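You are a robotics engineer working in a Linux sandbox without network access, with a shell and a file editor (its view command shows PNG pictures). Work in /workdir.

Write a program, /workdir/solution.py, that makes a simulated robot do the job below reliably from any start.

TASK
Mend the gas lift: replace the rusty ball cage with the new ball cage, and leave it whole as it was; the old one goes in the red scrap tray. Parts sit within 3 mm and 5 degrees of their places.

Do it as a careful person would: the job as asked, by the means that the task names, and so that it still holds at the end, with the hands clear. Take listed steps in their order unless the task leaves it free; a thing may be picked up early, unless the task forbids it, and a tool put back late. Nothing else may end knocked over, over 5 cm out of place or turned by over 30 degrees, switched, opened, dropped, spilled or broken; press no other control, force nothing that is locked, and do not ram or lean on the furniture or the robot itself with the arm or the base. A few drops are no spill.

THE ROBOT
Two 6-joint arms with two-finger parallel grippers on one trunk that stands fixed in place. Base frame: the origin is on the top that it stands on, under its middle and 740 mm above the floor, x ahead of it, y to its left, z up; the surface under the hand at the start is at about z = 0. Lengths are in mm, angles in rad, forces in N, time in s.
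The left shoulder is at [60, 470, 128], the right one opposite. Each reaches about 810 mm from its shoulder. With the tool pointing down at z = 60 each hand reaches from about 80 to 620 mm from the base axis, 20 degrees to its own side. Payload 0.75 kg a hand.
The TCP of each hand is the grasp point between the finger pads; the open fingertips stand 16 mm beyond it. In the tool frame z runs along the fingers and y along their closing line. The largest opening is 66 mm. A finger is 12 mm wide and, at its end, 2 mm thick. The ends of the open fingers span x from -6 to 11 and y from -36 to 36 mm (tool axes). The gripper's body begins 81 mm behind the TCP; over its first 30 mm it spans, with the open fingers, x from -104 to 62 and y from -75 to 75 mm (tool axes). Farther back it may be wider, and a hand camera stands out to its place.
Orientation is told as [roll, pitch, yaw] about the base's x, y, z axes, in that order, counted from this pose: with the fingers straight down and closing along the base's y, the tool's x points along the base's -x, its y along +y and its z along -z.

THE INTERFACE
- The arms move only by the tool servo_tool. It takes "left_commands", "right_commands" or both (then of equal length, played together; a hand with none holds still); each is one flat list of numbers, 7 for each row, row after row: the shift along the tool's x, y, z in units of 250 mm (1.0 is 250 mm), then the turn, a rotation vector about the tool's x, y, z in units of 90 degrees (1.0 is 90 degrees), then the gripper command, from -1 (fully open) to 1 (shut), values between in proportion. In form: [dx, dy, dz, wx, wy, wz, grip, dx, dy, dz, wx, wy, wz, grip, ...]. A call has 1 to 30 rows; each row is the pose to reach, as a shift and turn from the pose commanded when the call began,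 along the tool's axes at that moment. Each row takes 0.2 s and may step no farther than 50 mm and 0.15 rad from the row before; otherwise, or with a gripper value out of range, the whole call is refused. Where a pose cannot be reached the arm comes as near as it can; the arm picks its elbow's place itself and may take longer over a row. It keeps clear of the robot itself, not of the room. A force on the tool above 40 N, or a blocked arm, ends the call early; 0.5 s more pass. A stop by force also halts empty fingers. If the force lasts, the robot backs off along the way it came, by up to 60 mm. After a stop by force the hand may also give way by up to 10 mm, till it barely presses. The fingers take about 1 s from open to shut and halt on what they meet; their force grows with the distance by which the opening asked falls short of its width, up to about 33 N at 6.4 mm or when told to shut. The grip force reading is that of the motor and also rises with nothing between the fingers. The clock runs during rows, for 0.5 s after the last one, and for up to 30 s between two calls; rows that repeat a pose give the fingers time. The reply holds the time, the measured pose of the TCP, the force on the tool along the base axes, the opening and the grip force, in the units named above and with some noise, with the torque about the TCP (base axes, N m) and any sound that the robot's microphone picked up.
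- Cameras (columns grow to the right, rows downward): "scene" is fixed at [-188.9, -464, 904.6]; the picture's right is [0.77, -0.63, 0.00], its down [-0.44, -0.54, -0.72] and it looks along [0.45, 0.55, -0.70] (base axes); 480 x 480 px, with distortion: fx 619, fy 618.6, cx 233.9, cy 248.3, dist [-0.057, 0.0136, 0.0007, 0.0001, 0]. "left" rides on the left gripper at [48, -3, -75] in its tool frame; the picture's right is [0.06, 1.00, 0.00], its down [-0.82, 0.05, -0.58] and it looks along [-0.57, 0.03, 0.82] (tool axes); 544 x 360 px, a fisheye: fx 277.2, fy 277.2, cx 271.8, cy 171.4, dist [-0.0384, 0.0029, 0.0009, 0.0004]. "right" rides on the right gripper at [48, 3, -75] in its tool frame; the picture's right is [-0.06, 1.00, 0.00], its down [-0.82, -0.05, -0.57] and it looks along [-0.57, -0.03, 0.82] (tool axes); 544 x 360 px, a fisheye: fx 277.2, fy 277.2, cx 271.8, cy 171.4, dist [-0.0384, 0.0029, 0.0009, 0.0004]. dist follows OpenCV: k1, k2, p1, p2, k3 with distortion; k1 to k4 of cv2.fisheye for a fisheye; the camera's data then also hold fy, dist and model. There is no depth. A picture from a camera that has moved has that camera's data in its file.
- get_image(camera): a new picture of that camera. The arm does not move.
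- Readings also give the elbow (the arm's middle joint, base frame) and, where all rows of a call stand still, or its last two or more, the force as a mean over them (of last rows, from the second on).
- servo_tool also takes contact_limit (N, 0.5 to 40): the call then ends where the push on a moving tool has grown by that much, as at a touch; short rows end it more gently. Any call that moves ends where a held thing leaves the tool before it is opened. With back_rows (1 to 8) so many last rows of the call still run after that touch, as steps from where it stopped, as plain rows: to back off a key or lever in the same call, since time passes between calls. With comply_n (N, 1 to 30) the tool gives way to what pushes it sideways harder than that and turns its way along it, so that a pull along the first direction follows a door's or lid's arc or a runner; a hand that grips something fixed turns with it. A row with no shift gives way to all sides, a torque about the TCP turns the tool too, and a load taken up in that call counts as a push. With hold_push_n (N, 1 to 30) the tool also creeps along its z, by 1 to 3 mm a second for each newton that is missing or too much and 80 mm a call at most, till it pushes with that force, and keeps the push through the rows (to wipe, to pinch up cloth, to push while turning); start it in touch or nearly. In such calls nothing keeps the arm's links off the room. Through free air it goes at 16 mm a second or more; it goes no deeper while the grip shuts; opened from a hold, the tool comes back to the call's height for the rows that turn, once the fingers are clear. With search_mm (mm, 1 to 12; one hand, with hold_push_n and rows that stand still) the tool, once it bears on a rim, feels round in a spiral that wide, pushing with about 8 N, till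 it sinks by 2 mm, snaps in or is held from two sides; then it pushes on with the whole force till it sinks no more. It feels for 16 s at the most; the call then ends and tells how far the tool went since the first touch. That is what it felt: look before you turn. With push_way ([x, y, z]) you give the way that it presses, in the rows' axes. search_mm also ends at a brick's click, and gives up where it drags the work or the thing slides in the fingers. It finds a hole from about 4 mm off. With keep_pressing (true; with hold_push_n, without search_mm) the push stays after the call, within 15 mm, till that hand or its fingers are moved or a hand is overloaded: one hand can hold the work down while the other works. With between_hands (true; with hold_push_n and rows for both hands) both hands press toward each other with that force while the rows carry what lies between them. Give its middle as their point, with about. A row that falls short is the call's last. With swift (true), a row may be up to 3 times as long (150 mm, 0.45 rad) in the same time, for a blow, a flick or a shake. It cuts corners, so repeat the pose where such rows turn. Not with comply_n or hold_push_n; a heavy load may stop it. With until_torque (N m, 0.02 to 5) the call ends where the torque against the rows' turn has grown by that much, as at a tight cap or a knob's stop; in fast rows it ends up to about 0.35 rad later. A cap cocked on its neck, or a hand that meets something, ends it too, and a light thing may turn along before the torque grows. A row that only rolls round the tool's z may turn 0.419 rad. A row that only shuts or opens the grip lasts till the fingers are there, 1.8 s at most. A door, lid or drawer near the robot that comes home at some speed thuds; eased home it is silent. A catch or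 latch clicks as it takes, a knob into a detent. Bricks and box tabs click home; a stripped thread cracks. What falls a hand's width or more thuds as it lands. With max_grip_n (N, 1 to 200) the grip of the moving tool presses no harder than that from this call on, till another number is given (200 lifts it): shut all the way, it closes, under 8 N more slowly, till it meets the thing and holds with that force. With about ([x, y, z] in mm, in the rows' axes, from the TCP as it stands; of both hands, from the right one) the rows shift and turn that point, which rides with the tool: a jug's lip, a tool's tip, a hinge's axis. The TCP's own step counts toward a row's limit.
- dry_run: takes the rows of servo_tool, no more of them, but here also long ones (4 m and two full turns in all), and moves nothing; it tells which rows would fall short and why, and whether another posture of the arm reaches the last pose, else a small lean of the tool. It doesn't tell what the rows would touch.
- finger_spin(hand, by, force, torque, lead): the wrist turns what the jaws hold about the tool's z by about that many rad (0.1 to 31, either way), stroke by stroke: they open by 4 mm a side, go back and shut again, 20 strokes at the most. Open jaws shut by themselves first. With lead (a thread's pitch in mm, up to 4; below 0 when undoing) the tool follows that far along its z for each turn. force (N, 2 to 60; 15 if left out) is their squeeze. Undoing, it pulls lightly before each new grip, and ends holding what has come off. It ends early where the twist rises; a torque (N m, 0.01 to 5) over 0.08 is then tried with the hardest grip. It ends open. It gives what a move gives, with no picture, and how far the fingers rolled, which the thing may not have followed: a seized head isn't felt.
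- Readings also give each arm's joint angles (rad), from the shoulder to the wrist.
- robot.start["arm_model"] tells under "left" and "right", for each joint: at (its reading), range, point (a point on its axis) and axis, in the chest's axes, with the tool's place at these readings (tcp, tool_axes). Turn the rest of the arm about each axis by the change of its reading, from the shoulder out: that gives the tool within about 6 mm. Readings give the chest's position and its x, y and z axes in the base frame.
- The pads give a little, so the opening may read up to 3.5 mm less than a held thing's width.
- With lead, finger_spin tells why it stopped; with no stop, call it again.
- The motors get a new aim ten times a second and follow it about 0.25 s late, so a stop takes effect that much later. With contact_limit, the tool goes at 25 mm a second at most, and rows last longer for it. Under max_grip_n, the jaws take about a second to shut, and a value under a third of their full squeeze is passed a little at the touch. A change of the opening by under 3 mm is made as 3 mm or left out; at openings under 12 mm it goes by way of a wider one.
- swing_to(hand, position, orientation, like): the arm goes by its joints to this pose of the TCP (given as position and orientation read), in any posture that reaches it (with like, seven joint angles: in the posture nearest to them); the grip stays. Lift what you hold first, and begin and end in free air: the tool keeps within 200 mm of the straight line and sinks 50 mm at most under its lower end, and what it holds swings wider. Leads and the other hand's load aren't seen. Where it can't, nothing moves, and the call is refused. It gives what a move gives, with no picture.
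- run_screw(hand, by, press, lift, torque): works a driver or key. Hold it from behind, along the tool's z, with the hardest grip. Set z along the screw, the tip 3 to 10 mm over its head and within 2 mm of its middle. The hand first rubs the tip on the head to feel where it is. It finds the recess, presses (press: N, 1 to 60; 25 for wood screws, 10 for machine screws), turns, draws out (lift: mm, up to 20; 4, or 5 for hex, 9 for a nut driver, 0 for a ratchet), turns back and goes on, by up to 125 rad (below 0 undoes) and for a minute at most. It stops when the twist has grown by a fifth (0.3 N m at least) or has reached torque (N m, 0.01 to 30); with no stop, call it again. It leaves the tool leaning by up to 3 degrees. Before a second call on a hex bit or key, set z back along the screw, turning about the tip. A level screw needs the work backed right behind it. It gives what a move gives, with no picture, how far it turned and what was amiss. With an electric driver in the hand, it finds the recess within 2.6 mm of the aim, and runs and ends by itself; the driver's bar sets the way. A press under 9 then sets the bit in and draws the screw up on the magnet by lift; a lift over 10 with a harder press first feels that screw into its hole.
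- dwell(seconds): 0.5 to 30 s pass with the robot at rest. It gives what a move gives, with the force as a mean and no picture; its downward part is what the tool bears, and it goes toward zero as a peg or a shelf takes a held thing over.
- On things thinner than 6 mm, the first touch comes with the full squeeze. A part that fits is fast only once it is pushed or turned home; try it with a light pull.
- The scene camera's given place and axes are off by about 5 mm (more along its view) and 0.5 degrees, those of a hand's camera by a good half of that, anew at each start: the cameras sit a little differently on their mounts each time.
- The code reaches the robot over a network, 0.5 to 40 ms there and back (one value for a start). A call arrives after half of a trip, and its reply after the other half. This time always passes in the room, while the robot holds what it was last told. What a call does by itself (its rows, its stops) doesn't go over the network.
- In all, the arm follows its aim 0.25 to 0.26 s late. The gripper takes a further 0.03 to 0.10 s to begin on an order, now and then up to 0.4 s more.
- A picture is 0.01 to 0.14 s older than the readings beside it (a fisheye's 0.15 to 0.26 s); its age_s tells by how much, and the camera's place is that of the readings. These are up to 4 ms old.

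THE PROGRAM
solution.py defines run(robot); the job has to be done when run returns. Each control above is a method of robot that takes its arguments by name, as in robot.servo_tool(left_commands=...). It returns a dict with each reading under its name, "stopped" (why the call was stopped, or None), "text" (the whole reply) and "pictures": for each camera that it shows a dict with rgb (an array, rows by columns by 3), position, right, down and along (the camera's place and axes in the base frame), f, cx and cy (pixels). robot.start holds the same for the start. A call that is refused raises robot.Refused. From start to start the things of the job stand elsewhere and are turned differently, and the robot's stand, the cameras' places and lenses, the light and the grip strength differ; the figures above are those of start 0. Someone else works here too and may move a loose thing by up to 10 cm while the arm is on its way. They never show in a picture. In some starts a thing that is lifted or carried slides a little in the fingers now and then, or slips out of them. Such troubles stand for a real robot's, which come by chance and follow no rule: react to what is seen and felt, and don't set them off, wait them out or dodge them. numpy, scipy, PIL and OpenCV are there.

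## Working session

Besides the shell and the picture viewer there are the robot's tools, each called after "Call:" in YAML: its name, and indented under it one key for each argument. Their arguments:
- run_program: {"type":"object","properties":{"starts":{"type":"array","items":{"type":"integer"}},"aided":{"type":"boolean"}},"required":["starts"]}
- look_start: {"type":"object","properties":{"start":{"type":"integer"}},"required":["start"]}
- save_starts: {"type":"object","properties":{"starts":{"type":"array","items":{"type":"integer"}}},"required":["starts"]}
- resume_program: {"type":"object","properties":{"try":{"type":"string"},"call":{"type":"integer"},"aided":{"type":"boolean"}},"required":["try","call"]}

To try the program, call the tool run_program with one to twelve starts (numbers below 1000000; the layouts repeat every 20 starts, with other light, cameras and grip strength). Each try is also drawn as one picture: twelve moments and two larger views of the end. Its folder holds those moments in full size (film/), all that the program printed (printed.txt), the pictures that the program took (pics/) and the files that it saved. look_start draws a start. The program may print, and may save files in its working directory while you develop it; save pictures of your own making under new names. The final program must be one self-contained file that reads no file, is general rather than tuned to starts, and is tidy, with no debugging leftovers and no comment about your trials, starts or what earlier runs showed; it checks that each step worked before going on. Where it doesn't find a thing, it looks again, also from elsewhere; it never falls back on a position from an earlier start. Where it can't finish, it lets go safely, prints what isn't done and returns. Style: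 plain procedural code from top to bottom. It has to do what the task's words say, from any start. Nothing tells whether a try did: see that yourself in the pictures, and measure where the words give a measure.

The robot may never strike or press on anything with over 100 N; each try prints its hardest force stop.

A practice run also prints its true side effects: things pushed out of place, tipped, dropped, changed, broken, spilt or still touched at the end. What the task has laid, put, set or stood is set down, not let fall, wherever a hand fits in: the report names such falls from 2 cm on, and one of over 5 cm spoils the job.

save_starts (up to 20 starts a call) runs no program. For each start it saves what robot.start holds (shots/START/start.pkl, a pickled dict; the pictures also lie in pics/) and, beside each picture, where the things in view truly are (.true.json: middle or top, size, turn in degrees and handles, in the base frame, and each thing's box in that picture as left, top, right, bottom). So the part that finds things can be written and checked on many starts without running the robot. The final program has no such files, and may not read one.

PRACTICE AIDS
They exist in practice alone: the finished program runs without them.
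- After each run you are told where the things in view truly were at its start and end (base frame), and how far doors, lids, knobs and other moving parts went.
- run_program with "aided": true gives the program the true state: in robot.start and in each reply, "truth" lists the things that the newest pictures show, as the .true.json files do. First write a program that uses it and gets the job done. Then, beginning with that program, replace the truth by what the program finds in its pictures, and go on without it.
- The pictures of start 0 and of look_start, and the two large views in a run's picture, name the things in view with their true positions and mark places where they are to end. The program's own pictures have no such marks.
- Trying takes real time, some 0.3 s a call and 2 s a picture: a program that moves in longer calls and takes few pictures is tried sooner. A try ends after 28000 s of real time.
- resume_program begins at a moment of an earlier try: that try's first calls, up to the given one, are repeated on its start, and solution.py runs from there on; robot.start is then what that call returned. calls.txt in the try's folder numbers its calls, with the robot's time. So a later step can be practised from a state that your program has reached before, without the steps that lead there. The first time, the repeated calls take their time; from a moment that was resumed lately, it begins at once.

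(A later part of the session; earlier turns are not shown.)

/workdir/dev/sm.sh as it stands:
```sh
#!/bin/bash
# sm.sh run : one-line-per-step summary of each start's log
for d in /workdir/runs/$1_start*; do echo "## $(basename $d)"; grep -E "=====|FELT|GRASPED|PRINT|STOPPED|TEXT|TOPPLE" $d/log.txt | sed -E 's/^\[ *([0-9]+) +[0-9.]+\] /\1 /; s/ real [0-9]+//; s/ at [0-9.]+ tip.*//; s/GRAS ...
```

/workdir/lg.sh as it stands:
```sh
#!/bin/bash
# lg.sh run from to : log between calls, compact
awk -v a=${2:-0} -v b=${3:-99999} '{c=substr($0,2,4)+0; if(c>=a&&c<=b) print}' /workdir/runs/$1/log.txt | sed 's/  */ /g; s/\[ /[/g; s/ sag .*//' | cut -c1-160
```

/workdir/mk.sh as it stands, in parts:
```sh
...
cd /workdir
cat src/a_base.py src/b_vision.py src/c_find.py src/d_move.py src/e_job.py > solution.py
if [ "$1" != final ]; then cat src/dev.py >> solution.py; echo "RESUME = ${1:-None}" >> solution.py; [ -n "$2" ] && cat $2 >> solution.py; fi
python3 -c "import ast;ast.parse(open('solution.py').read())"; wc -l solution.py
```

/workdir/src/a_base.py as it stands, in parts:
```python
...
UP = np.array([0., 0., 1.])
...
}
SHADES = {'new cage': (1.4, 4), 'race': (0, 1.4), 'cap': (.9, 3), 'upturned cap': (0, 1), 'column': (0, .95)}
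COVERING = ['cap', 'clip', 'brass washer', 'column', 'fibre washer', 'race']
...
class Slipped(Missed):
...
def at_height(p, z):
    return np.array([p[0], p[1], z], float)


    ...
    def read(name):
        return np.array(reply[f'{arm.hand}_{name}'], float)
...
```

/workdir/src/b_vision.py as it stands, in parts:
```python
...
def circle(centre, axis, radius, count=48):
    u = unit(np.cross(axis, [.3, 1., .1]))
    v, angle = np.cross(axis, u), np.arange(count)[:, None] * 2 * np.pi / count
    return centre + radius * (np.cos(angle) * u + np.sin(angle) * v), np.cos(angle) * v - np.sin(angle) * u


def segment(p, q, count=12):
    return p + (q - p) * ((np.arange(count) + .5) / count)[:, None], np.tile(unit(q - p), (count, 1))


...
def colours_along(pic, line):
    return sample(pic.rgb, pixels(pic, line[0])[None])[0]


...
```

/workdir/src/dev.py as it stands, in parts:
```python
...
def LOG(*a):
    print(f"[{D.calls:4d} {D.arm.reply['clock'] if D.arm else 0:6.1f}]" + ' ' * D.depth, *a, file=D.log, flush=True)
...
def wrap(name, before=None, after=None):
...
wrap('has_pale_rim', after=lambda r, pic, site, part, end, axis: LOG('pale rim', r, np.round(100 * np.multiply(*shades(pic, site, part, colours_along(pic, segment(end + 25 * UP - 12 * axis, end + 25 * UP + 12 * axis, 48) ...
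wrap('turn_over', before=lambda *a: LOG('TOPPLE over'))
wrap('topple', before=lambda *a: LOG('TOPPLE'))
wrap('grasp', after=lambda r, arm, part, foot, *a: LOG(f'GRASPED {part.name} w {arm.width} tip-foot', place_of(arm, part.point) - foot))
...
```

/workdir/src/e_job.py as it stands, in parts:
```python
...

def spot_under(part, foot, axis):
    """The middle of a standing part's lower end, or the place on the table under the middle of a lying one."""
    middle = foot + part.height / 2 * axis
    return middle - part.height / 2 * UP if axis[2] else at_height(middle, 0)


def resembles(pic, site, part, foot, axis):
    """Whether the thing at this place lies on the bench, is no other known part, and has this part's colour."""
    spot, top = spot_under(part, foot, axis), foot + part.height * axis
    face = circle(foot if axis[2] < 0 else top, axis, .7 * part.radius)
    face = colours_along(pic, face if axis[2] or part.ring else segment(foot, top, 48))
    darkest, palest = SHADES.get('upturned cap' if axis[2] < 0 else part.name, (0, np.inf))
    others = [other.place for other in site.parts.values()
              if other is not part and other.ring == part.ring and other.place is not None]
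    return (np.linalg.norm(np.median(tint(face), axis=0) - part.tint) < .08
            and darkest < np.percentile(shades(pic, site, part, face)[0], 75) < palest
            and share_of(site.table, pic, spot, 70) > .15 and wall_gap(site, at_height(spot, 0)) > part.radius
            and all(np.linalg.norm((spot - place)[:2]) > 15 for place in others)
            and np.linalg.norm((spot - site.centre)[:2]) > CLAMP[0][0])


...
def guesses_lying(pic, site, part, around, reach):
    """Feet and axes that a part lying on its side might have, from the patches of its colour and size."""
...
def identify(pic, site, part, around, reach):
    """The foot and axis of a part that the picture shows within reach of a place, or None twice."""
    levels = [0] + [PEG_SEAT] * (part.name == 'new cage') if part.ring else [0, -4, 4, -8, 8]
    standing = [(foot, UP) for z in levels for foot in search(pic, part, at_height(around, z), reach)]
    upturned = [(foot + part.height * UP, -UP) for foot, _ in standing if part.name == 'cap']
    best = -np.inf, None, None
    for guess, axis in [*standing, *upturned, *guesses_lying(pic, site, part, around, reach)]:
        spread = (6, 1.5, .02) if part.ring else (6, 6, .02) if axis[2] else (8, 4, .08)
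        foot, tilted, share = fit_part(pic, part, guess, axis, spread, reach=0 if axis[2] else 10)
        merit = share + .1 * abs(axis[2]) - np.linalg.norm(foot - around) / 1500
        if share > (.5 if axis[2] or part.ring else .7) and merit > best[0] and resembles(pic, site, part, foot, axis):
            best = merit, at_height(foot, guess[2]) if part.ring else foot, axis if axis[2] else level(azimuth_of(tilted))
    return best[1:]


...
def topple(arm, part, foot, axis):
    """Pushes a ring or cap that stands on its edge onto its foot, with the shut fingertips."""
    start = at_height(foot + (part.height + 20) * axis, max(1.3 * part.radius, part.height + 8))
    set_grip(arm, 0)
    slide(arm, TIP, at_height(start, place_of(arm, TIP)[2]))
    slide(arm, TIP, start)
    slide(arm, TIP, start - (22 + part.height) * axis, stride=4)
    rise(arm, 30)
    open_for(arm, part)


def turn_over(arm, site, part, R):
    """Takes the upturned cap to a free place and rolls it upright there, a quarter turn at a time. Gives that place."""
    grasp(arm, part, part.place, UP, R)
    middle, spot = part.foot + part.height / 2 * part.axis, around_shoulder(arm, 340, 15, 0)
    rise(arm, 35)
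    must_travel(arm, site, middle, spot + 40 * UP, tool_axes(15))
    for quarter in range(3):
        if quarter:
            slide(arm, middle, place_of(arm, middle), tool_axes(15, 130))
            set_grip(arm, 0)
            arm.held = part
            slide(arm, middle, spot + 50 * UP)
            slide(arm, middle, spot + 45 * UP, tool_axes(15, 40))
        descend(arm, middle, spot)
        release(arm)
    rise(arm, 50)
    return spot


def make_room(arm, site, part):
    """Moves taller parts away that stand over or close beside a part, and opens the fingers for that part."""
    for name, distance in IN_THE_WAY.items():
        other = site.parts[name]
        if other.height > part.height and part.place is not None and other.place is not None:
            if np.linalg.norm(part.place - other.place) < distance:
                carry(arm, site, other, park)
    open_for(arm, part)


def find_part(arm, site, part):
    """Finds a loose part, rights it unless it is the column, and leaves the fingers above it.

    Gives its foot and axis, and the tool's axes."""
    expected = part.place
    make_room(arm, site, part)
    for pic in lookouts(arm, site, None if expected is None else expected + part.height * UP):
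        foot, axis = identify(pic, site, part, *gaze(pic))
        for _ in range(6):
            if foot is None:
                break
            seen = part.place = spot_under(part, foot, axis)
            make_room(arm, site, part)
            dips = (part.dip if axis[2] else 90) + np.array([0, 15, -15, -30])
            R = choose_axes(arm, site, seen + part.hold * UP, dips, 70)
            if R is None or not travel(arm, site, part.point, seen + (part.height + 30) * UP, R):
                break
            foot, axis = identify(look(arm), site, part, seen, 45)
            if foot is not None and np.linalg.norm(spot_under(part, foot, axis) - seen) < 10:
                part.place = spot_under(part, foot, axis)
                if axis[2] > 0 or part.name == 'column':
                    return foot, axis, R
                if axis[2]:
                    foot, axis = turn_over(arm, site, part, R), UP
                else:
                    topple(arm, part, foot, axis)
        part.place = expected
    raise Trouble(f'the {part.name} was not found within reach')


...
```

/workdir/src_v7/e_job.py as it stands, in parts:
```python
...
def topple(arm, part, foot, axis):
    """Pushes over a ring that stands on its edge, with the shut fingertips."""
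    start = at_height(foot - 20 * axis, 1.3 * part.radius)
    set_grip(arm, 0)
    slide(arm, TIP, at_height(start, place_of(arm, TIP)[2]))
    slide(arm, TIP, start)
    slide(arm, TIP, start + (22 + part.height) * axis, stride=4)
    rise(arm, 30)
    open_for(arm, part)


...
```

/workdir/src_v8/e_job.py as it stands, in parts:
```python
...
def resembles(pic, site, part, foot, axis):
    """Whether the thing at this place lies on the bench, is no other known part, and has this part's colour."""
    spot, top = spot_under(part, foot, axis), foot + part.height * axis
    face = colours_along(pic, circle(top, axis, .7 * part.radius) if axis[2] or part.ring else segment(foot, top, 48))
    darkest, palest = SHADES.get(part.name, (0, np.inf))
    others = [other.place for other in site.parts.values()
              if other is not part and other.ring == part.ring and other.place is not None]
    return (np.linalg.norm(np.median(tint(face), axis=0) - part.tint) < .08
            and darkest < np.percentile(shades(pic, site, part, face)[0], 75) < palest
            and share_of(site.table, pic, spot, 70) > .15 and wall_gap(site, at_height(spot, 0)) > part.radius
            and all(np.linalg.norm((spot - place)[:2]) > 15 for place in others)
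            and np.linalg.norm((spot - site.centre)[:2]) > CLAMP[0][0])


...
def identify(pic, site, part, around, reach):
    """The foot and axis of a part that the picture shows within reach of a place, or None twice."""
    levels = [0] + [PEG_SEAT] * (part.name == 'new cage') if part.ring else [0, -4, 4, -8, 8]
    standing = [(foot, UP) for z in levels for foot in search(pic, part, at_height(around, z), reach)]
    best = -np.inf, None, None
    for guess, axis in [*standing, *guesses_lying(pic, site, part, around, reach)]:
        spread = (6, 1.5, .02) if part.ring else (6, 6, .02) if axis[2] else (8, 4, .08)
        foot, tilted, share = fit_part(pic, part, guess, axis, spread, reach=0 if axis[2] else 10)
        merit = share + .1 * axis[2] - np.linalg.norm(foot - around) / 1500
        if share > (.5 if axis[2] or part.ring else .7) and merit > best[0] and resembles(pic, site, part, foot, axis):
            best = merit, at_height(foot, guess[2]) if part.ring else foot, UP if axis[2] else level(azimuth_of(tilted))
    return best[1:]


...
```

```bash
cd /workdir && ./lg.sh 042_start14 36 90 | cut -c1-220 | head -120
```

```text
[36 44.9] nudge [-0.8 0.4 -2.0] -> [319.9 -434.7 23.0] F [3.3 -0.1 1.0] w 66.0
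[37 45.6] nudge [0.3 -0.4 -2.0] -> [320.6 -436.0 21.5] F [4.2 1.1 1.4] w 66.0
[38 46.4] nudge [-0.2 0.5 -2.0] -> [320.3 -435.5 19.2] F [3.8 -0.1 2.2] w 66.0
[39 47.1] nudge [0.0 0.2 -2.0] -> [321.5 -435.0 17.5] F [3.9 0.9 2.1] w 66.0
[40 47.8] nudge [-0.8 -0.2 -2.2] -> [321.3 -434.5 16.2] F [3.0 -0.2 3.5] w 66.0
[41 48.5] nudge [-0.7 -0.5 -0.9] -> [320.3 -435.1 15.1] F [2.2 0.4 2.0] w 66.0
[42 49.2] nudge [0.0 -0.1 -0.6] -> [319.5 -434.9 14.5] F [3.6 1.2 1.9] w 66.0
[42 49.2] descended False miss [-0.8 0.3 0.1]
[43 51.0] grip 0 -> 52.4 tip [318.9 -435.4 13.7] F [1.5 1.0 2.0]
[43 51.0] GRASPED cap w 52.4 tip-foot [-1.4 -0.2 11.3]
[44 52.8] slide [318.9 -435.4 48.7] miss [0.7 0.9 1.2] F [-2.9 -0.2 -1.5]
[45 54.5] travel True [388.3 -382.0 40.0] miss [-1.4 0.4 1.3] [0.1 -0.2 -0.2]
[45 54.5] descend [386.9 -381.6 41.3] to [388.3 -382.0 0.0] () F [-5.7 -2.8 -1.9]
[46 55.2] nudge [1.0 -0.3 -2.2] -> [390.1 -381.8 41.0] F [3.0 0.4 2.7] w 52.4
[47 55.9] nudge [-1.3 -0.1 -2.2] -> [389.9 -381.2 39.6] F [2.6 0.7 2.4] w 52.4
[48 56.6] nudge [-1.1 -0.6 -2.2] -> [389.3 -382.4 38.0] F [1.6 0.6 3.6] w 52.4
[49 57.4] nudge [-0.7 0.3 -2.2] -> [388.4 -382.4 36.5] F [2.0 -0.8 2.8] w 52.4
[50 58.1] nudge [-0.1 0.2 -2.2] -> [387.7 -381.5 33.4] F [2.9 0.0 2.5] w 52.4
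[51 58.8] nudge [0.5 -0.3 -2.2] -> [388.0 -382.1 30.9] F [2.1 1.0 2.4] w 52.4
[52 59.5] nudge [0.2 0.1 -2.2] -> [389.0 -382.6 29.0] F [2.8 1.1 3.2] w 52.4
[53 60.2] nudge [-0.5 0.4 -2.2] -> [388.1 -382.0 26.1] F [2.4 0.8 1.9] w 52.4
[54 60.9] nudge [0.1 -0.0 -2.2] -> [388.7 -381.6 25.7] F [0.9 0.7 3.3] w 52.4
[55 61.6] nudge [-0.2 -0.3 -2.2] -> [388.0 -382.0 22.2] F [2.1 1.0 2.5] w 52.4
[56 62.4] nudge [0.2 -0.0 -2.2] -> [388.0 -381.8 20.2] F [4.2 1.6 9.8] w 52.4
[57 63.1] nudge [0.2 -0.1 -2.2] -> [388.2 -381.9 19.9] F [2.4 1.2 14.1] w 52.4
[57 63.1] descended True miss [-0.1 0.1 19.9]
[58 63.8] ease tip [388.6 -381.8 13.8] F [-6.8 -2.1 1.5]
[59 65.8] grip 67 -> 65.6 tip [388.6 -381.9 13.7] F [1.6 0.2 0.4]
[60 68.7] slide [388.3 -381.9 19.9] miss [2.5 -0.2 0.8] F [-7.4 -2.4 -1.2]
[61 70.3] grip 0 -> 52.4 tip [387.0 -383.2 16.3] F [-3.9 -0.7 0.5]
[62 72.0] slide [388.3 -382.0 50.0] miss [-1.1 -0.2 -4.2] F [-3.7 -1.0 -3.7]
[63 76.6] slide [388.3 -382.0 45.0] miss [2.2 -0.1 5.0] F [1.4 -0.7 4.3]
[63 76.6] descend [390.5 -382.1 50.0] to [388.3 -382.0 0.0] () F [1.4 -0.7 4.3]
[64 77.3] nudge [-1.5 0.1 -2.2] -> [388.0 -382.5 48.2] F [1.2 -0.6 5.5] w 52.4
[65 78.0] nudge [0.2 0.3 -2.2] -> [387.3 -382.3 47.6] F [1.2 0.9 1.0] w 52.4
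[66 78.7] nudge [0.7 0.2 -2.2] -> [386.9 -383.2 46.9] F [2.6 -1.4 1.5] w 52.4
[67 79.5] nudge [1.0 0.8 -2.2] -> [384.9 -382.8 45.5] F [1.3 0.1 -0.6] w 52.4
[68 80.3] nudge [2.4 0.5 -2.2] -> [383.8 -382.7 44.3] F [-3.4 -1.3 1.1] w 52.4
[69 81.0] nudge [3.2 0.5 -2.3] -> [385.1 -383.2 45.1] F [-3.3 -0.5 -3.2] w 52.4
[70 81.7] nudge [2.3 0.8 -2.2] -> [385.9 -382.4 46.2] F [-5.2 -1.7 2.0] w 52.4
[71 82.4] nudge [1.7 0.3 -2.2] -> [386.4 -382.9 46.5] F [1.2 0.0 0.8] w 52.4
[72 83.4] nudge [1.3 0.6 -2.2] -> [385.1 -381.5 45.9] F [4.4 -0.4 -1.0] w 52.4
[73 84.1] nudge [2.2 -0.3 -2.2] -> [385.5 -384.1 45.7] F [1.2 -0.1 -1.2] w 52.4
[74 84.9] nudge [1.9 1.5 -2.2] -> [386.1 -382.7 46.3] F [-4.9 -1.7 -1.9] w 52.4
[75 85.6] nudge [1.5 0.5 -2.2] -> [386.5 -380.9 47.2] F [0.7 -1.2 3.5] w 52.4
[75 85.6] descended True miss [-1.8 1.1 47.2]
[76 86.3] ease tip [389.9 -378.3 41.8] F [-3.8 -2.0 -1.5]
[77 87.4] grip 67 -> 66.0 tip [390.2 -378.1 42.1] F [-1.8 -1.4 2.1]
[78 92.0] slide [385.8 -379.3 46.3] miss [0.2 -0.9 -0.1] F [-6.6 -2.3 -0.9]
[79 93.9] grip 0 -> 44.5 tip [382.5 -381.2 43.6] F [1.6 1.2 4.6]
[80 95.2] PRINT cap: it slipped out of the fingers; trying again
[81 96.9] grip 67 -> 66.0 tip [383.6 -381.9 47.4] F [0.5 0.0 0.9]
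[82 101.8] travel True [366.6 -386.8 105.0] miss [0.7 -2.5 -0.7] [-0.3 -0.0 -0.3]
[83 101.8] look p007 tip [367.2 -389.3 104.3] w 66.0 
[83 101.8] identify cap None None
[84 105.7] travel True [376.2 -384.1 170.0] miss [1.5 0.7 -1.0] [-0.3 0.1 0.1]
[85 105.7] look p008 tip [377.7 -383.4 169.0] w 66.0 
[85 105.7] identify cap None None
[86 109.9] travel True [290.3 -334.9 170.0] miss [2.5 -0.6 -3.7] [-0.2 -0.1 0.0]
[87 109.9] look p009 tip [292.8 -335.5 166.3] w 66.0 
[87 109.9] fit_part cap 0.41 [495.4 -153.5 6.8] d [-0.7 1.1 -1.2] tilt [-0.1 -0.2]
[87 109.9] fit_part cap 0.46 [502.8 -147.3 32.7] d [0.9 -2.3 -2.3] tilt [0.1 -0.2]
[87 109.9] fit_part cap 0.40 [259.7 -213.6 34.4] d [0.8 -1.1 -0.6] tilt [0.1 0.0]
[87 109.9] fit_part cap 0.41 [506.1 -144.0 28.9] d [0.3 -4.8 -2.1] tilt [0.2 -0.1]
[87 109.9] fit_part cap 0.42 [377.2 -380.2 40.4] d [0.7 -3.9 1.4] tilt [0.1 0.0]
[87 109.9] fit_part cap 0.46 [500.1 -149.8 36.0] d [2.1 -1.0 -3.0] tilt [0.1 -0.1]
[87 109.9] fit_part cap 0.45 [511.0 -138.3 22.8] d [-0.5 -5.0 -4.2] tilt [-0.0 0.0]
[87 109.9] identify cap [368.2 -387.9 24.7] [1.0 0.3 0.0]
[88 112.4] grip 67 -> 66.0 tip [292.5 -335.6 165.9] F [3.4 1.5 1.7]
[89 114.9] travel True [384.8 -382.6 65.0] miss [-0.9 -1.1 -1.2] [-0.2 -0.1 -0.5]
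[90 114.9] look p010 tip [383.9 -383.6 63.8] w 66.0 
[90 114.9] identify cap None None
```

```bash
cd /workdir && cp -r src src_v9_capright && python3 - <<'E'
import re
p='src/e_job.py'; s=open(p).read()
a=s.index('def turn_over('); b=s.index('def make_room(')
s=s[:a]+s[b:]
s=s.replace('''def spot_under(part, foot, axis):
    """The middle of a standing part's lower end, or the place on the table under the middle of a lying one."""
    middle = foot + part.height / 2 * axis
    return middle - part.height / 2 * UP if axis[2] else at_height(middle, 0)
''','''def spot_under(part, foot, axis):
    """A standing part's foot, or the place on the table under the middle of a lying one."""
    return foot if axis[2] else at_height(foot + part.height / 2 * axis, 0)
''')
s=s.replace('''    face = circle(foot if axis[2] < 0 else top, axis, .7 * part.radius)
    face = colours_along(pic, face if axis[2] or part.ring else segment(foot, top, 48))
    darkest, palest = SHADES.get('upturned cap' if axis[2] < 0 else part.name, (0, np.inf))
''','''    face = colours_along(pic, circle(top, axis, .7 * part.radius) if axis[2] or part.ring else segment(foot, top, 48))
    darkest, palest = SHADES.get(part.name, (0, np.inf))
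''')
s=s.replace('''    upturned = [(foot + part.height * UP, -UP) for foot, _ in standing if part.name == 'cap']
    best = -np.inf, None, None
    for guess, axis in [*standing, *upturned, *guesses_lying(pic, site, part, around, reach)]:
''','''    lying = [] if part.name == 'cap' else guesses_lying(pic, site, part, around, reach)
    best = -np.inf, None, None
    for guess, axis in [*standing, *lying]:
''')
s=s.replace("merit = share + .1 * abs(axis[2])","merit = share + .1 * axis[2]")
s=s.replace('''"""Pushes a ring or cap that stands on its edge onto its foot, with the shut fingertips."""''','''"""Pushes over a ring that stands on its edge, with the shut fingertips."""''')
s=s.replace('''                if axis[2] > 0 or part.name == 'column':
                    return foot, axis, R
                if axis[2]:
                    foot, axis = turn_over(arm, site, part, R), UP
                else:
                    topple(arm, part, foot, axis)
''','''                if axis[2] or not part.ring:
                    return foot, axis, R
                topple(arm, part, foot, axis)
''')
s=s.replace('"""Finds a loose part, rights it unless it is the column, and leaves the fingers above it.','"""Finds a loose part, lays it flat if it is a ring on its edge, and leaves the fingers above it.')
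open(p,'w').write(s)
p='src/a_base.py'; s=open(p).read()
s=s.replace("'cap': (.9, 3), 'upturned cap': (0, 1), ","'cap': (.9, 3), ")
open(p,'w').write(s)
p='src/dev.py'; s=open(p).read()
s=s.replace("wrap('turn_over', before=lambda *a: LOG('TOPPLE over'))\n","")
open(p,'w').write(s)
E
diff src_v8/e_job.py src/e_job.py | head -150; grep -n "topple" -A9 src_v8/e_job.py | head -14; ./mk.sh
```

```text
21c21,23
<         if travel(arm, site, TIP, place, tool_axes(bearing(arm, place), dip)):
---
>         R = tool_axes(bearing(arm, place), dip)
>         q = reaching(arm, place - R @ TIP, R)
>         if q is not None and clearance(arm, site, q, True) > 10 and travel(arm, site, TIP, place, R):
116,117c118,122
<     alike &= valid & (shade < SHADES.get(part.name, (0, np.inf))[1])
<     for blob in cv2.findContours(alike.astype(np.uint8), cv2.RETR_LIST, cv2.CHAIN_APPROX_SIMPLE)[0]:
---
>     alike = (alike & valid & (shade < SHADES.get(part.name, (0, np.inf))[1])).astype(np.uint8)
>     for operation, size in ((cv2.MORPH_CLOSE, .25), (cv2.MORPH_OPEN, .7)):
>         brush = cv2.getStructuringElement(cv2.MORPH_ELLIPSE, [int(size * min(part.width, part.height)) | 1] * 2)
>         alike = cv2.morphologyEx(alike, operation, brush)
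>     for blob in patches(alike):
119c124
<         if .75 < max(size) / max(part.width, part.height) < 1.75 and min(size) > 2:
---
>         if .65 < max(size) / max(part.width, part.height) < 1.75 and min(size) > 2:
128a134
>     lying = [] if part.name == 'cap' else guesses_lying(pic, site, part, around, reach)
130c136
<     for guess, axis in [*standing, *guesses_lying(pic, site, part, around, reach)]:
---
>     for guess, axis in [*standing, *lying]:
135c141
<             best = merit, at_height(foot, guess[2]) if part.ring else foot, UP if axis[2] else level(azimuth_of(tilted))
---
>             best = merit, at_height(foot, guess[2]) if part.ring else foot, axis if axis[2] else level(azimuth_of(tilted))
143,145c149,153
<     red = has_colour(rgb, TRAY_RED) & valid
<     red[red] = ~hidden(X[red], pic.eye, [(place_of(arm, arm.held.foot), arm.R @ arm.held.axis, arm.held.profile)])
<     depth = 2 * cv2.distanceTransform(np.pad(red, 1).astype(np.uint8), cv2.DIST_L2, 5)[1:-1, 1:-1]
---
>     red = (has_colour(rgb, TRAY_RED) & valid).astype(np.uint8)
>     red[red > 0] = ~hidden(X[red > 0], pic.eye, [(place_of(arm, arm.held.foot), arm.R @ arm.held.axis, arm.held.profile)])
>     for blob in patches(red):
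>         cv2.fillConvexPoly(red, cv2.convexHull(blob), 1)
>     depth = 2 * cv2.distanceTransform(np.pad(red, 1), cv2.DIST_L2, 5)[1:-1, 1:-1]
156c164
<     """Pushes a ring or cap that stands on its edge onto its foot, with the shut fingertips."""
---
>     """Pushes over a ring that stands on its edge, with the shut fingertips."""
167,171c175,180
<     """Moves the column away if it stands over or beside a part, and opens the fingers for that part."""
<     column = site.parts['column']
<     if part is not column and part.place is not None and column.place is not None:
<         if np.linalg.norm(part.place - column.place) < 100:
<             carry(arm, site, column, park)
---
>     """Moves taller parts away that stand over or close beside a part, and opens the fingers for that part."""
>     for name, distance in IN_THE_WAY.items():
>         other = site.parts[name]
>         if other.height > part.height and part.place is not None and other.place is not None:
>             if np.linalg.norm(part.place - other.place) < distance:
>                 carry(arm, site, other, park)
176c185,187
<     """Finds a loose part and leaves the fingers above it. Gives its foot and axis, and the tool's axes."""
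---
>     """Finds a loose part, lays it flat if it is a ring on its edge, and leaves the fingers above it.
> 
>     Gives its foot and axis, and the tool's axes."""
184c195
<             part.place, dip = spot_under(part, foot, axis), part.dip if axis[2] else 90
---
>             seen = part.place = spot_under(part, foot, axis)
186,187c197,199
<             R = choose_axes(arm, site, part.place + part.hold * UP, [dip, dip + 15, dip - 15], 70)
<             if R is None or not travel(arm, site, part.point, at_height(part.place, foot[2] + part.height + 30), R):
---
>             dips = (part.dip if axis[2] else 90) + np.array([0, 15, -15, -30])
>             R = choose_axes(arm, site, seen + part.hold * UP, dips, 70)
>             if R is None or not travel(arm, site, part.point, seen + (part.height + 30) * UP, R):
189,191c201,204
<             foot, axis = identify(look(arm), site, part, part.place, 45)
<             if foot is not None and np.linalg.norm(spot_under(part, foot, axis) - part.place) < 10:
<                 if axis[2] or part.name == 'column':
---
>             foot, axis = identify(look(arm), site, part, seen, 45)
>             if foot is not None and np.linalg.norm(spot_under(part, foot, axis) - seen) < 10:
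>                 part.place = spot_under(part, foot, axis)
>                 if axis[2] or not part.ring:
364,366c377,378
<     distances, first, room, dip = (250, 315, 190), 0, 36, part.dip
<     if part.name == 'column':
<         distances, first, room, dip = (420, 480), 10, 85, np.degrees(np.arctan2(-part.axis[2], -part.axis[0]))
---
>     distances, first, room = ((420, 480), 10, 85) if part.name == 'column' else ((250, 315, 190), 0, 36)
>     dip = np.degrees(np.arctan2(-part.axis[2], -part.axis[0]))
386c398
<     if R is not None and travel(arm, site, part.foot, spot - 150 * R[:, 2], R):
---
>     if R is not None and travel(arm, site, part.foot, spot + R @ [35, 0, -170], R):
155:def topple(arm, part, foot, axis):
156-    """Pushes a ring or cap that stands on its edge onto its foot, with the shut fingertips."""
157-    start = at_height(foot + (part.height + 20) * axis, max(1.3 * part.radius, part.height + 8))
158-    set_grip(arm, 0)
159-    slide(arm, TIP, at_height(start, place_of(arm, TIP)[2]))
160-    slide(arm, TIP, start)
161-    slide(arm, TIP, start - (22 + part.height) * axis, stride=4)
162-    rise(arm, 30)
163-    open_for(arm, part)
164-
--
193:                topple(arm, part, foot, axis)
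194-        part.place = expected
195-    raise Trouble(f'the {part.name} was not found within reach')
1335 solution.py
```

Call:
run_program:
  starts: [115,117,120,121,122,123,124,125,126,127,128,129]
  aided: true

```text
start 115: the program ran to its end; ended at 979 s after 896 calls; force stops 0; side effects: none; picture: runs/043_start115/film.png
truly, at the start (base frame, mm): new ball cage middle [167.0, 83.0, 22.0], turned -90.0 degrees; outer column middle [287.0, -87.0, 153.0], turned -90.0 degrees; column end cap middle [287.0, -86.0, 243.0], turned -90.0 degrees; red scrap tray top [310.0, 119.0, 4.0], turned -66.0 degrees; arm pad middle [342.0, 449.0, 37.0], turned -90.0 degrees; pad plate middle [420.0, 449.0, 21.0], turned -90.0 degrees; armrest leaflet middle [566.0, 604.0, 133.0], turned -90.0 degrees; armrest column middle [367.0, 835.0, 105.0], turned -90.0 degrees
truly, at the end (base frame, mm): new ball cage middle [287.0, -87.0, 219.0], turned -109.0 degrees; outer column middle [287.0, -86.0, 153.0], turned -76.0 degrees; column end cap middle [287.0, -86.0, 243.0], turned -95.0 degrees; rusty ball cage middle [307.0, 126.0, 7.0], turned -129.0 degrees; red scrap tray top [311.0, 120.0, 4.0], turned -66.0 degrees; arm pad middle [342.0, 449.0, 37.0], turned -90.0 degrees; pad plate middle [420.0, 449.0, 21.0], turned -90.0 degrees; armrest leaflet middle [566.0, 604.0, 133.0], turned -90.0 degrees; armrest column middle [367.0, 835.0, 105.0], turned -90.0 degrees
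fibre washer: it is not on the lift; trying again
fibre washer: the lift does not look as it should; trying again
Done: the new ball cage is in, the lift is whole, and the rusty cage lies in the scrap tray.

start 117: the program ran to its end; ended at 821 s after 790 calls; force stops 0; side effects: none; picture: runs/043_start117/film.png
truly, at the start (base frame, mm): new ball cage middle [167.0, 83.0, 22.0], turned -90.0 degrees; outer column middle [287.0, -87.0, 153.0], turned -90.0 degrees; column end cap middle [287.0, -86.0, 243.0], turned -90.0 degrees; red scrap tray top [288.0, 117.0, 4.0], turned -85.0 degrees; arm pad middle [342.0, 449.0, 37.0], turned -90.0 degrees; pad plate middle [420.0, 449.0, 21.0], turned -90.0 degrees; armrest leaflet middle [566.0, 604.0, 133.0], turned -90.0 degrees; armrest column middle [367.0, 835.0, 105.0], turned -90.0 degrees
truly, at the end (base frame, mm): new ball cage middle [288.0, -87.0, 219.0], turned -108.0 degrees; outer column middle [288.0, -86.0, 153.0], turned -81.0 degrees; column end cap middle [288.0, -86.0, 243.0], turned -89.0 degrees; rusty ball cage middle [288.0, 91.0, 7.0], turned -111.0 degrees; red scrap tray top [291.0, 112.0, 4.0], turned -85.0 degrees; arm pad middle [342.0, 449.0, 37.0], turned -90.0 degrees; pad plate middle [420.0, 449.0, 21.0], turned -90.0 degrees; armrest leaflet middle [566.0, 604.0, 133.0], turned -90.0 degrees; armrest column middle [367.0, 835.0, 105.0], turned -90.0 degrees
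fibre washer: it is not on the lift; trying again
Done: the new ball cage is in, the lift is whole, and the rusty cage lies in the scrap tray.

start 120: the program ran to its end; ended at 926 s after 872 calls; force stops 0; side effects: none; picture: runs/043_start120/film.png
truly, at the start (base frame, mm): new ball cage middle [167.0, 12.0, 22.0], turned -90.0 degrees; outer column middle [287.0, -157.0, 153.0], turned -90.0 degrees; column end cap middle [287.0, -157.0, 243.0], turned -90.0 degrees; red scrap tray top [313.0, -16.0, 4.0], turned -108.0 degrees; arm pad middle [342.0, 378.0, 37.0], turned -90.0 degrees; pad plate middle [420.0, 378.0, 21.0], turned -90.0 degrees; armrest leaflet middle [566.0, 533.0, 133.0], turned -90.0 degrees; armrest column middle [367.0, 764.0, 105.0], turned -90.0 degrees; height trigger middle [227.0, 738.0, 31.0], turned -90.0 degrees; post collar middle [292.0, 778.0, 24.0], turned -90.0 degrees
truly, at the end (base frame, mm): new ball cage middle [287.0, -157.0, 219.0], turned -107.0 degrees; outer column middle [287.0, -157.0, 153.0], turned -81.0 degrees; column end cap middle [287.0, -157.0, 243.0], turned -98.0 degrees; rusty ball cage middle [297.0, -33.0, 7.0], turned -145.0 degrees; red scrap tray top [313.0, -22.0, 4.0], turned -108.0 degrees; arm pad middle [342.0, 378.0, 37.0], turned -90.0 degrees; pad plate middle [420.0, 378.0, 21.0], turned -90.0 degrees; armrest leaflet middle [566.0, 533.0, 133.0], turned -90.0 degrees; armrest column middle [367.0, 764.0, 105.0], turned -90.0 degrees; height trigger middle [227.0, 738.0, 31.0], turned -90.0 degrees; post collar middle [292.0, 778.0, 24.0], turned -90.0 degrees
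fibre washer: it is not on the lift; trying again
column: it sits askew in the fingers or jams, and needs a new hold; trying again
Done: the new ball cage is in, the lift is whole, and the rusty cage lies in the scrap tray.

start 121: the program ran to its end; ended at 811 s after 783 calls; force stops 0; side effects: none; picture: runs/043_start121/film.png
truly, at the start (base frame, mm): new ball cage middle [238.0, 12.0, 22.0], turned -90.0 degrees; outer column middle [358.0, -157.0, 153.0], turned -90.0 degrees; column end cap middle [358.0, -157.0, 243.0], turned -90.0 degrees; red scrap tray top [366.0, -19.0, 4.0], turned -95.0 degrees; arm pad middle [413.0, 378.0, 37.0], turned -90.0 degrees; pad plate middle [491.0, 378.0, 21.0], turned -90.0 degrees; height trigger middle [298.0, 738.0, 31.0], turned -90.0 degrees; armrest column middle [438.0, 764.0, 105.0], turned -90.0 degrees; armrest leaflet middle [637.0, 533.0, 133.0], turned -90.0 degrees; post collar middle [363.0, 778.0, 24.0], turned -90.0 degrees
truly, at the end (base frame, mm): new ball cage middle [358.0, -157.0, 219.0], turned -112.0 degrees; outer column middle [358.0, -157.0, 153.0], turned -89.0 degrees; column end cap middle [358.0, -157.0, 243.0], turned -89.0 degrees; rusty ball cage middle [358.0, -47.0, 7.0], turned -81.0 degrees; red scrap tray top [366.0, -18.0, 4.0], turned -95.0 degrees; arm pad middle [413.0, 378.0, 37.0], turned -90.0 degrees; pad plate middle [491.0, 378.0, 21.0], turned -90.0 degrees; height trigger middle [298.0, 738.0, 31.0], turned -90.0 degrees; armrest column middle [438.0, 764.0, 105.0], turned -90.0 degrees; armrest leaflet middle [637.0, 533.0, 133.0], turned -90.0 degrees; post collar middle [363.0, 778.0, 24.0], turned -90.0 degrees
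Done: the new ball cage is in, the lift is whole, and the rusty cage lies in the scrap tray.

start 122: the program ran to its end; ended at 771 s after 738 calls; force stops 0; side effects: none; picture: runs/043_start122/film.png
truly, at the start (base frame, mm): new ball cage middle [167.0, 83.0, 22.0], turned -90.0 degrees; outer column middle [287.0, -87.0, 153.0], turned -90.0 degrees; column end cap middle [287.0, -86.0, 243.0], turned -90.0 degrees; red scrap tray top [287.0, 102.0, 4.0], turned -59.0 degrees; arm pad middle [342.0, 449.0, 37.0], turned -90.0 degrees; pad plate middle [420.0, 449.0, 21.0], turned -90.0 degrees; armrest leaflet middle [566.0, 604.0, 133.0], turned -90.0 degrees; armrest column middle [367.0, 835.0, 105.0], turned -90.0 degrees
truly, at the end (base frame, mm): new ball cage middle [287.0, -86.0, 219.0], turned -100.0 degrees; outer column middle [287.0, -86.0, 153.0], turned -86.0 degrees; column end cap middle [287.0, -86.0, 243.0], turned -90.0 degrees; rusty ball cage middle [290.0, 79.0, 7.0], turned -111.0 degrees; red scrap tray top [292.0, 97.0, 4.0], turned -59.0 degrees; arm pad middle [342.0, 449.0, 37.0], turned -90.0 degrees; pad plate middle [420.0, 449.0, 21.0], turned -90.0 degrees; armrest leaflet middle [566.0, 604.0, 133.0], turned -90.0 degrees; armrest column middle [367.0, 835.0, 105.0], turned -90.0 degrees
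clip: the fingers did not shut squarely on it (7.5 mm); trying again
Done: the new ball cage is in, the lift is whole, and the rusty cage lies in the scrap tray.

start 123: the program ran to its end; ended at 819 s after 776 calls; force stops 0; side effects: none; picture: runs/043_start123/film.png
truly, at the start (base frame, mm): new ball cage middle [167.0, 12.0, 22.0], turned -90.0 degrees; outer column middle [287.0, -157.0, 153.0], turned -90.0 degrees; column end cap middle [287.0, -157.0, 243.0], turned -90.0 degrees; red scrap tray top [264.0, 73.0, 4.0], turned -101.0 degrees; arm pad middle [342.0, 378.0, 37.0], turned -90.0 degrees; pad plate middle [420.0, 378.0, 21.0], turned -90.0 degrees; armrest leaflet middle [566.0, 533.0, 133.0], turned -90.0 degrees; armrest column middle [367.0, 764.0, 105.0], turned -90.0 degrees; height trigger middle [227.0, 738.0, 31.0], turned -90.0 degrees; post collar middle [292.0, 778.0, 24.0], turned -90.0 degrees
truly, at the end (base frame, mm): new ball cage middle [288.0, -157.0, 219.0], turned -107.0 degrees; outer column middle [287.0, -157.0, 153.0], turned -84.0 degrees; column end cap middle [287.0, -157.0, 243.0], turned -85.0 degrees; rusty ball cage middle [256.0, 57.0, 7.0], turned -75.0 degrees; red scrap tray top [259.0, 75.0, 4.0], turned -101.0 degrees; arm pad middle [342.0, 378.0, 37.0], turned -90.0 degrees; pad plate middle [420.0, 378.0, 21.0], turned -90.0 degrees; armrest leaflet middle [566.0, 533.0, 133.0], turned -90.0 degrees; armrest column middle [367.0, 764.0, 105.0], turned -90.0 degrees; height trigger middle [227.0, 738.0, 31.0], turned -90.0 degrees; post collar middle [292.0, 778.0, 24.0], turned -90.0 degrees
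column: the lift does not look as it should; trying again
fibre washer: it is not on the lift; trying again
Done: the new ball cage is in, the lift is whole, and the rusty cage lies in the scrap tray.

start 124: the program ran to its end; ended at 830 s after 788 calls; force stops 0; side effects: none; picture: runs/043_start124/film.png
truly, at the start (base frame, mm): new ball cage middle [167.0, 83.0, 22.0], turned -90.0 degrees; outer column middle [287.0, -87.0, 153.0], turned -90.0 degrees; column end cap middle [287.0, -86.0, 243.0], turned -90.0 degrees; red scrap tray top [296.0, 99.0, 4.0], turned -121.0 degrees; arm pad middle [342.0, 449.0, 37.0], turned -90.0 degrees; pad plate middle [420.0, 449.0, 21.0], turned -90.0 degrees; armrest leaflet middle [566.0, 604.0, 133.0], turned -90.0 degrees; armrest column middle [367.0, 835.0, 105.0], turned -90.0 degrees
truly, at the end (base frame, mm): new ball cage middle [287.0, -87.0, 219.0], turned -104.0 degrees; outer column middle [287.0, -86.0, 153.0], turned -85.0 degrees; column end cap middle [287.0, -86.0, 243.0], turned -88.0 degrees; rusty ball cage middle [281.0, 77.0, 7.0], turned -112.0 degrees; red scrap tray top [296.0, 100.0, 4.0], turned -121.0 degrees; arm pad middle [342.0, 449.0, 37.0], turned -90.0 degrees; pad plate middle [420.0, 449.0, 21.0], turned -90.0 degrees; armrest leaflet middle [566.0, 604.0, 133.0], turned -90.0 degrees; armrest column middle [367.0, 835.0, 105.0], turned -90.0 degrees
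fibre washer: it is not on the lift; trying again
Done: the new ball cage is in, the lift is whole, and the rusty cage lies in the scrap tray.

start 125: the program ran to its end; ended at 818 s after 784 calls; force stops 0; side effects: none; picture: runs/043_start125/film.png
truly, at the start (base frame, mm): new ball cage middle [132.0, 47.0, 22.0], turned -90.0 degrees; outer column middle [252.0, -122.0, 153.0], turned -90.0 degrees; column end cap middle [252.0, -122.0, 243.0], turned -90.0 degrees; red scrap tray top [238.0, 99.0, 4.0], turned -76.0 degrees; arm pad middle [307.0, 413.0, 37.0], turned -90.0 degrees; pad plate middle [385.0, 413.0, 21.0], turned -90.0 degrees; armrest leaflet middle [531.0, 568.0, 133.0], turned -90.0 degrees; armrest column middle [332.0, 799.0, 105.0], turned -90.0 degrees; height trigger middle [192.0, 773.0, 31.0], turned -90.0 degrees
truly, at the end (base frame, mm): new ball cage middle [252.0, -122.0, 219.0], turned -49.0 degrees; outer column middle [252.0, -121.0, 153.0], turned -102.0 degrees; column end cap middle [252.0, -121.0, 243.0], turned -90.0 degrees; rusty ball cage middle [241.0, 80.0, 7.0], turned -104.0 degrees; red scrap tray top [238.0, 99.0, 4.0], turned -76.0 degrees; arm pad middle [307.0, 413.0, 37.0], turned -90.0 degrees; pad plate middle [385.0, 413.0, 21.0], turned -90.0 degrees; armrest leaflet middle [531.0, 568.0, 133.0], turned -90.0 degrees; armrest column middle [332.0, 799.0, 105.0], turned -90.0 degrees; height trigger middle [192.0, 773.0, 31.0], turned -90.0 degrees
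Done: the new ball cage is in, the lift is whole, and the rusty cage lies in the scrap tray.

start 126: the program ran to its end; ended at 844 s after 822 calls; force stops 0; side effects: none; picture: runs/043_start126/film.png
truly, at the start (base frame, mm): new ball cage middle [238.0, 12.0, 22.0], turned -90.0 degrees; outer column middle [358.0, -157.0, 153.0], turned -90.0 degrees; column end cap middle [358.0, -157.0, 243.0], turned -90.0 degrees; red scrap tray top [352.0, 64.0, 4.0], turned -71.0 degrees; arm pad middle [413.0, 378.0, 37.0], turned -90.0 degrees; pad plate middle [491.0, 378.0, 21.0], turned -90.0 degrees; height trigger middle [298.0, 738.0, 31.0], turned -90.0 degrees; armrest column middle [438.0, 764.0, 105.0], turned -90.0 degrees; armrest leaflet middle [637.0, 533.0, 133.0], turned -90.0 degrees; post collar middle [363.0, 778.0, 24.0], turned -90.0 degrees
truly, at the end (base frame, mm): new ball cage middle [358.0, -158.0, 219.0], turned -112.0 degrees; outer column middle [358.0, -157.0, 153.0], turned -88.0 degrees; column end cap middle [358.0, -157.0, 243.0], turned -88.0 degrees; rusty ball cage middle [351.0, 44.0, 7.0], turned -77.0 degrees; red scrap tray top [349.0, 65.0, 4.0], turned -72.0 degrees; arm pad middle [413.0, 378.0, 37.0], turned -90.0 degrees; pad plate middle [491.0, 378.0, 21.0], turned -90.0 degrees; height trigger middle [298.0, 738.0, 31.0], turned -90.0 degrees; armrest column middle [438.0, 764.0, 105.0], turned -90.0 degrees; armrest leaflet middle [637.0, 533.0, 133.0], turned -90.0 degrees; post collar middle [363.0, 778.0, 24.0], turned -90.0 degrees
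fibre washer: it is not on the lift; trying again
Done: the new ball cage is in, the lift is whole, and the rusty cage lies in the scrap tray.

start 127: the program ran to its end; ended at 839 s after 815 calls; force stops 0; side effects: none; picture: runs/043_start127/film.png
truly, at the start (base frame, mm): new ball cage middle [238.0, 12.0, 22.0], turned -90.0 degrees; outer column middle [358.0, -157.0, 153.0], turned -90.0 degrees; column end cap middle [358.0, -157.0, 243.0], turned -90.0 degrees; red scrap tray top [345.0, 67.0, 4.0], turned -102.0 degrees; arm pad middle [413.0, 378.0, 37.0], turned -90.0 degrees; pad plate middle [491.0, 378.0, 21.0], turned -90.0 degrees; height trigger middle [298.0, 738.0, 31.0], turned -90.0 degrees; armrest column middle [438.0, 764.0, 105.0], turned -90.0 degrees; armrest leaflet middle [637.0, 533.0, 133.0], turned -90.0 degrees; post collar middle [363.0, 778.0, 24.0], turned -90.0 degrees
truly, at the end (base frame, mm): new ball cage middle [358.0, -157.0, 219.0], turned -111.0 degrees; outer column middle [358.0, -157.0, 153.0], turned -88.0 degrees; column end cap middle [358.0, -157.0, 243.0], turned -88.0 degrees; rusty ball cage middle [334.0, 42.0, 7.0], turned -95.0 degrees; red scrap tray top [345.0, 66.0, 4.0], turned -102.0 degrees; arm pad middle [413.0, 378.0, 37.0], turned -90.0 degrees; pad plate middle [491.0, 378.0, 21.0], turned -90.0 degrees; height trigger middle [298.0, 738.0, 31.0], turned -90.0 degrees; armrest column middle [438.0, 764.0, 105.0], turned -90.0 degrees; armrest leaflet middle [637.0, 533.0, 133.0], turned -90.0 degrees; post collar middle [363.0, 778.0, 24.0], turned -90.0 degrees
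fibre washer: it is not on the lift; trying again
Done: the new ball cage is in, the lift is whole, and the rusty cage lies in the scrap tray.

start 128: the program ran to its end; ended at 882 s after 797 calls; force stops 0; side effects: none; picture: runs/043_start128/film.png
truly, at the start (base frame, mm): new ball cage middle [132.0, 47.0, 22.0], turned -90.0 degrees; outer column middle [252.0, -122.0, 153.0], turned -90.0 degrees; column end cap middle [252.0, -122.0, 243.0], turned -90.0 degrees; red scrap tray top [243.0, 89.0, 4.0], turned -78.0 degrees; arm pad middle [307.0, 413.0, 37.0], turned -90.0 degrees; pad plate middle [385.0, 413.0, 21.0], turned -90.0 degrees; armrest leaflet middle [531.0, 568.0, 133.0], turned -90.0 degrees; armrest column middle [332.0, 799.0, 105.0], turned -90.0 degrees; height trigger middle [192.0, 773.0, 31.0], turned -90.0 degrees
truly, at the end (base frame, mm): new ball cage middle [252.0, -122.0, 219.0], turned -51.0 degrees; outer column middle [252.0, -121.0, 153.0], turned -94.0 degrees; column end cap middle [252.0, -121.0, 243.0], turned -99.0 degrees; rusty ball cage middle [236.0, 62.0, 7.0], turned -107.0 degrees; red scrap tray top [242.0, 89.0, 4.0], turned -79.0 degrees; arm pad middle [307.0, 413.0, 37.0], turned -90.0 degrees; pad plate middle [385.0, 413.0, 21.0], turned -90.0 degrees; armrest leaflet middle [531.0, 568.0, 133.0], turned -90.0 degrees; armrest column middle [332.0, 799.0, 105.0], turned -90.0 degrees; height trigger middle [192.0, 773.0, 31.0], turned -90.0 degrees
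fibre washer: it slipped out of the fingers; trying again
fibre washer: it slipped out of the fingers; trying again
race: it slipped out of the fingers; trying again
Done: the new ball cage is in, the lift is whole, and the rusty cage lies in the scrap tray.

start 129: the program ran to its end; ended at 880 s after 822 calls; force stops 0; side effects: none; picture: runs/043_start129/film.png
truly, at the start (base frame, mm): new ball cage middle [96.0, 83.0, 22.0], turned -90.0 degrees; outer column middle [217.0, -87.0, 153.0], turned -90.0 degrees; column end cap middle [216.0, -86.0, 243.0], turned -90.0 degrees; red scrap tray top [208.0, 113.0, 4.0], turned -61.0 degrees; arm pad middle [271.0, 449.0, 37.0], turned -90.0 degrees; pad plate middle [349.0, 449.0, 21.0], turned -90.0 degrees; armrest leaflet middle [495.0, 604.0, 133.0], turned -90.0 degrees; armrest column middle [296.0, 835.0, 105.0], turned -90.0 degrees
truly, at the end (base frame, mm): new ball cage middle [216.0, -86.0, 219.0], turned -89.0 degrees; outer column middle [216.0, -86.0, 153.0], turned -90.0 degrees; column end cap middle [216.0, -86.0, 243.0], turned -90.0 degrees; rusty ball cage middle [205.0, 115.0, 7.0], turned -122.0 degrees; red scrap tray top [208.0, 114.0, 4.0], turned -61.0 degrees; arm pad middle [271.0, 449.0, 37.0], turned -90.0 degrees; pad plate middle [349.0, 449.0, 21.0], turned -90.0 degrees; armrest leaflet middle [495.0, 604.0, 133.0], turned -90.0 degrees; armrest column middle [296.0, 835.0, 105.0], turned -90.0 degrees
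fibre washer: it is not on the lift; trying again
Done: the new ball cage is in, the lift is whole, and the rusty cage lies in the scrap tray.
```

```bash
cd /workdir && cp -r src src_v10 && dev/sm.sh 043 200 | grep -A16 -E "start128|start122|start115|start123"
```

```text
## 043_start115

4 cap park | F 0.0 | G 52.9@10.7 | ['pop']
37 clip park | F -0.0 | G 20.0@0.9 | ['pop']
73 brass washer park | F -0.1 | G 25.2@0.0
106 column park | F -0.3 | G 49.6@105.5
149 fibre washer park | F -3.8 | fibre washer: it is not on the lift
163 column park | G 49.6@111.5 | TOPPLE | G 22.9@0.3
304 race park | F -0.5 | G 22.9@0.8
341 rusty cage scrap | F -0.4 | G 21.5@1.9
382 new cage put_on | F 1.0 | G 22.6@-0.7 | F -0.3
449 race put_on | G 22.9@0.3 | F -0.3
514 fibre washer put_on | G 22.9@0.1 | fibre washer: the lift does not look as it should | F -0.3
575 column put_on | G 48.8@110.1 | F -0.1
682 brass washer put_on | G 24.8@0.1 | F -0.3
741 clip put_on | G 19.6@0.2 | ['snap'] | F 0.2
815 cap put_on | G 52.9@10.5 | ['snap'] | F 0.1 | Done: the new ball cage is in, the lift is whole, and the rusty cage lies in the scrap tray.
--
## 043_start122

4 cap park | F 0.0 | G 52.8@11.5 | ['pop']
41 clip park | F 0.5 | clip: the fingers did not shut squarely on it (7.5 mm) | F 0.4 | G 20.2@1.7 | ['pop']
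92 brass washer park | F -0.1 | G 26.0@0.2
126 column park | F -0.1 | G 49.5@103.6
169 fibre washer park | F -0.4 | G 22.8@0.8
201 race park | F -0.5 | G 24.0@0.7
234 rusty cage scrap | F -0.1 | G 22.0@2.4
279 new cage put_on | F 0.5 | G 22.0@1.6 | F -0.2
353 race put_on | G 23.0@0.3 | F -0.2
416 fibre washer put_on | G 22.5@0.6 | F -0.2
480 column put_on | G 49.5@107.5 | F -0.1
564 brass washer put_on | G 24.8@0.7 | F 0.1
622 clip put_on | G 19.5@1.2 | ['snap'] | F 0.3
680 cap put_on | G 52.8@11.4 | ['snap'] | F 0.0 | Done: the new ball cage is in, the lift is whole, and the rusty cage lies in the scrap tray.
## 043_start123

4 cap park | F 0.0 | G 52.5@12.1 | ['pop']
42 clip park | F 0.4 | G 20.6@1.8 | ['pop']
79 brass washer park | F -0.1 | G 26.2@0.4
114 column park | column: the lift does not look as it should | F 0.0 | G 49.3@105.3
160 fibre washer park | F -3.7 | fibre washer: it is not on the lift
177 column park | G 49.3@106.9 | G 22.6@0.3
238 race park | F -0.4 | G 24.7@0.4
270 rusty cage scrap | F 0.0 | G 22.8@1.3
310 new cage put_on | F -0.7 | G 22.1@-0.1 | F 0.0
381 race put_on | G 24.7@0.3 | F -0.3
453 fibre washer put_on | G 22.4@1.6 | F -0.2
513 column put_on | G 49.1@107.8 | F -0.0
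594 brass washer put_on | G 26.2@1.0 | F 0.1
651 clip put_on | G 20.4@1.0 | ['snap'] | F 0.4
712 cap put_on | G 51.9@11.8 | ['snap'] | F 0.3 | Done: the new ball cage is in, the lift is whole, and the rusty cage lies in the scrap tray.
--
## 043_start128

4 cap park | F 0.0 | G 52.8@10.9 | ['pop']
39 clip park | F 0.2 | G 19.9@-0.5 | ['pop']
73 brass washer park | F 0.3 | G 25.1@-0.2
105 column park | F 0.2 | G 49.8@105.4
149 fibre washer park | F 0.0 | G 21.7@1.7 | STOPPED stopped in row 11 (right hand): the held thing left the tool; the commanded pose is now the measured one | ['thud'] | fibre washer: it slipped out 
212 race park | F -0.1 | G 23.2@0.7
244 rusty cage scrap | F 0.2 | G 21.3@1.5
284 new cage put_on | F -2.6 | G 22.8@0.8 | F 0.1
355 race put_on | G 23.2@1.4 | STOPPED stopped in row 10 (right hand): the held thing left the tool; the commanded pose is now the measured one | ['thud'] | race: it slipped out of the fingers | G 23.
435 fibre washer put_on | G 21.7@2.0 | F 0.1
496 column put_on | G 49.4@110.8 | F 0.3
620 brass washer put_on | G 25.1@1.6 | F 0.1
678 clip put_on | G 19.6@1.7 | ['snap'] | F 0.3
735 cap put_on | G 51.9@11.7 | ['snap'] | F 0.1 | Done: the new ball cage is in, the lift is whole, and the rusty cage lies in the scrap tray.
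## 043_start129
```

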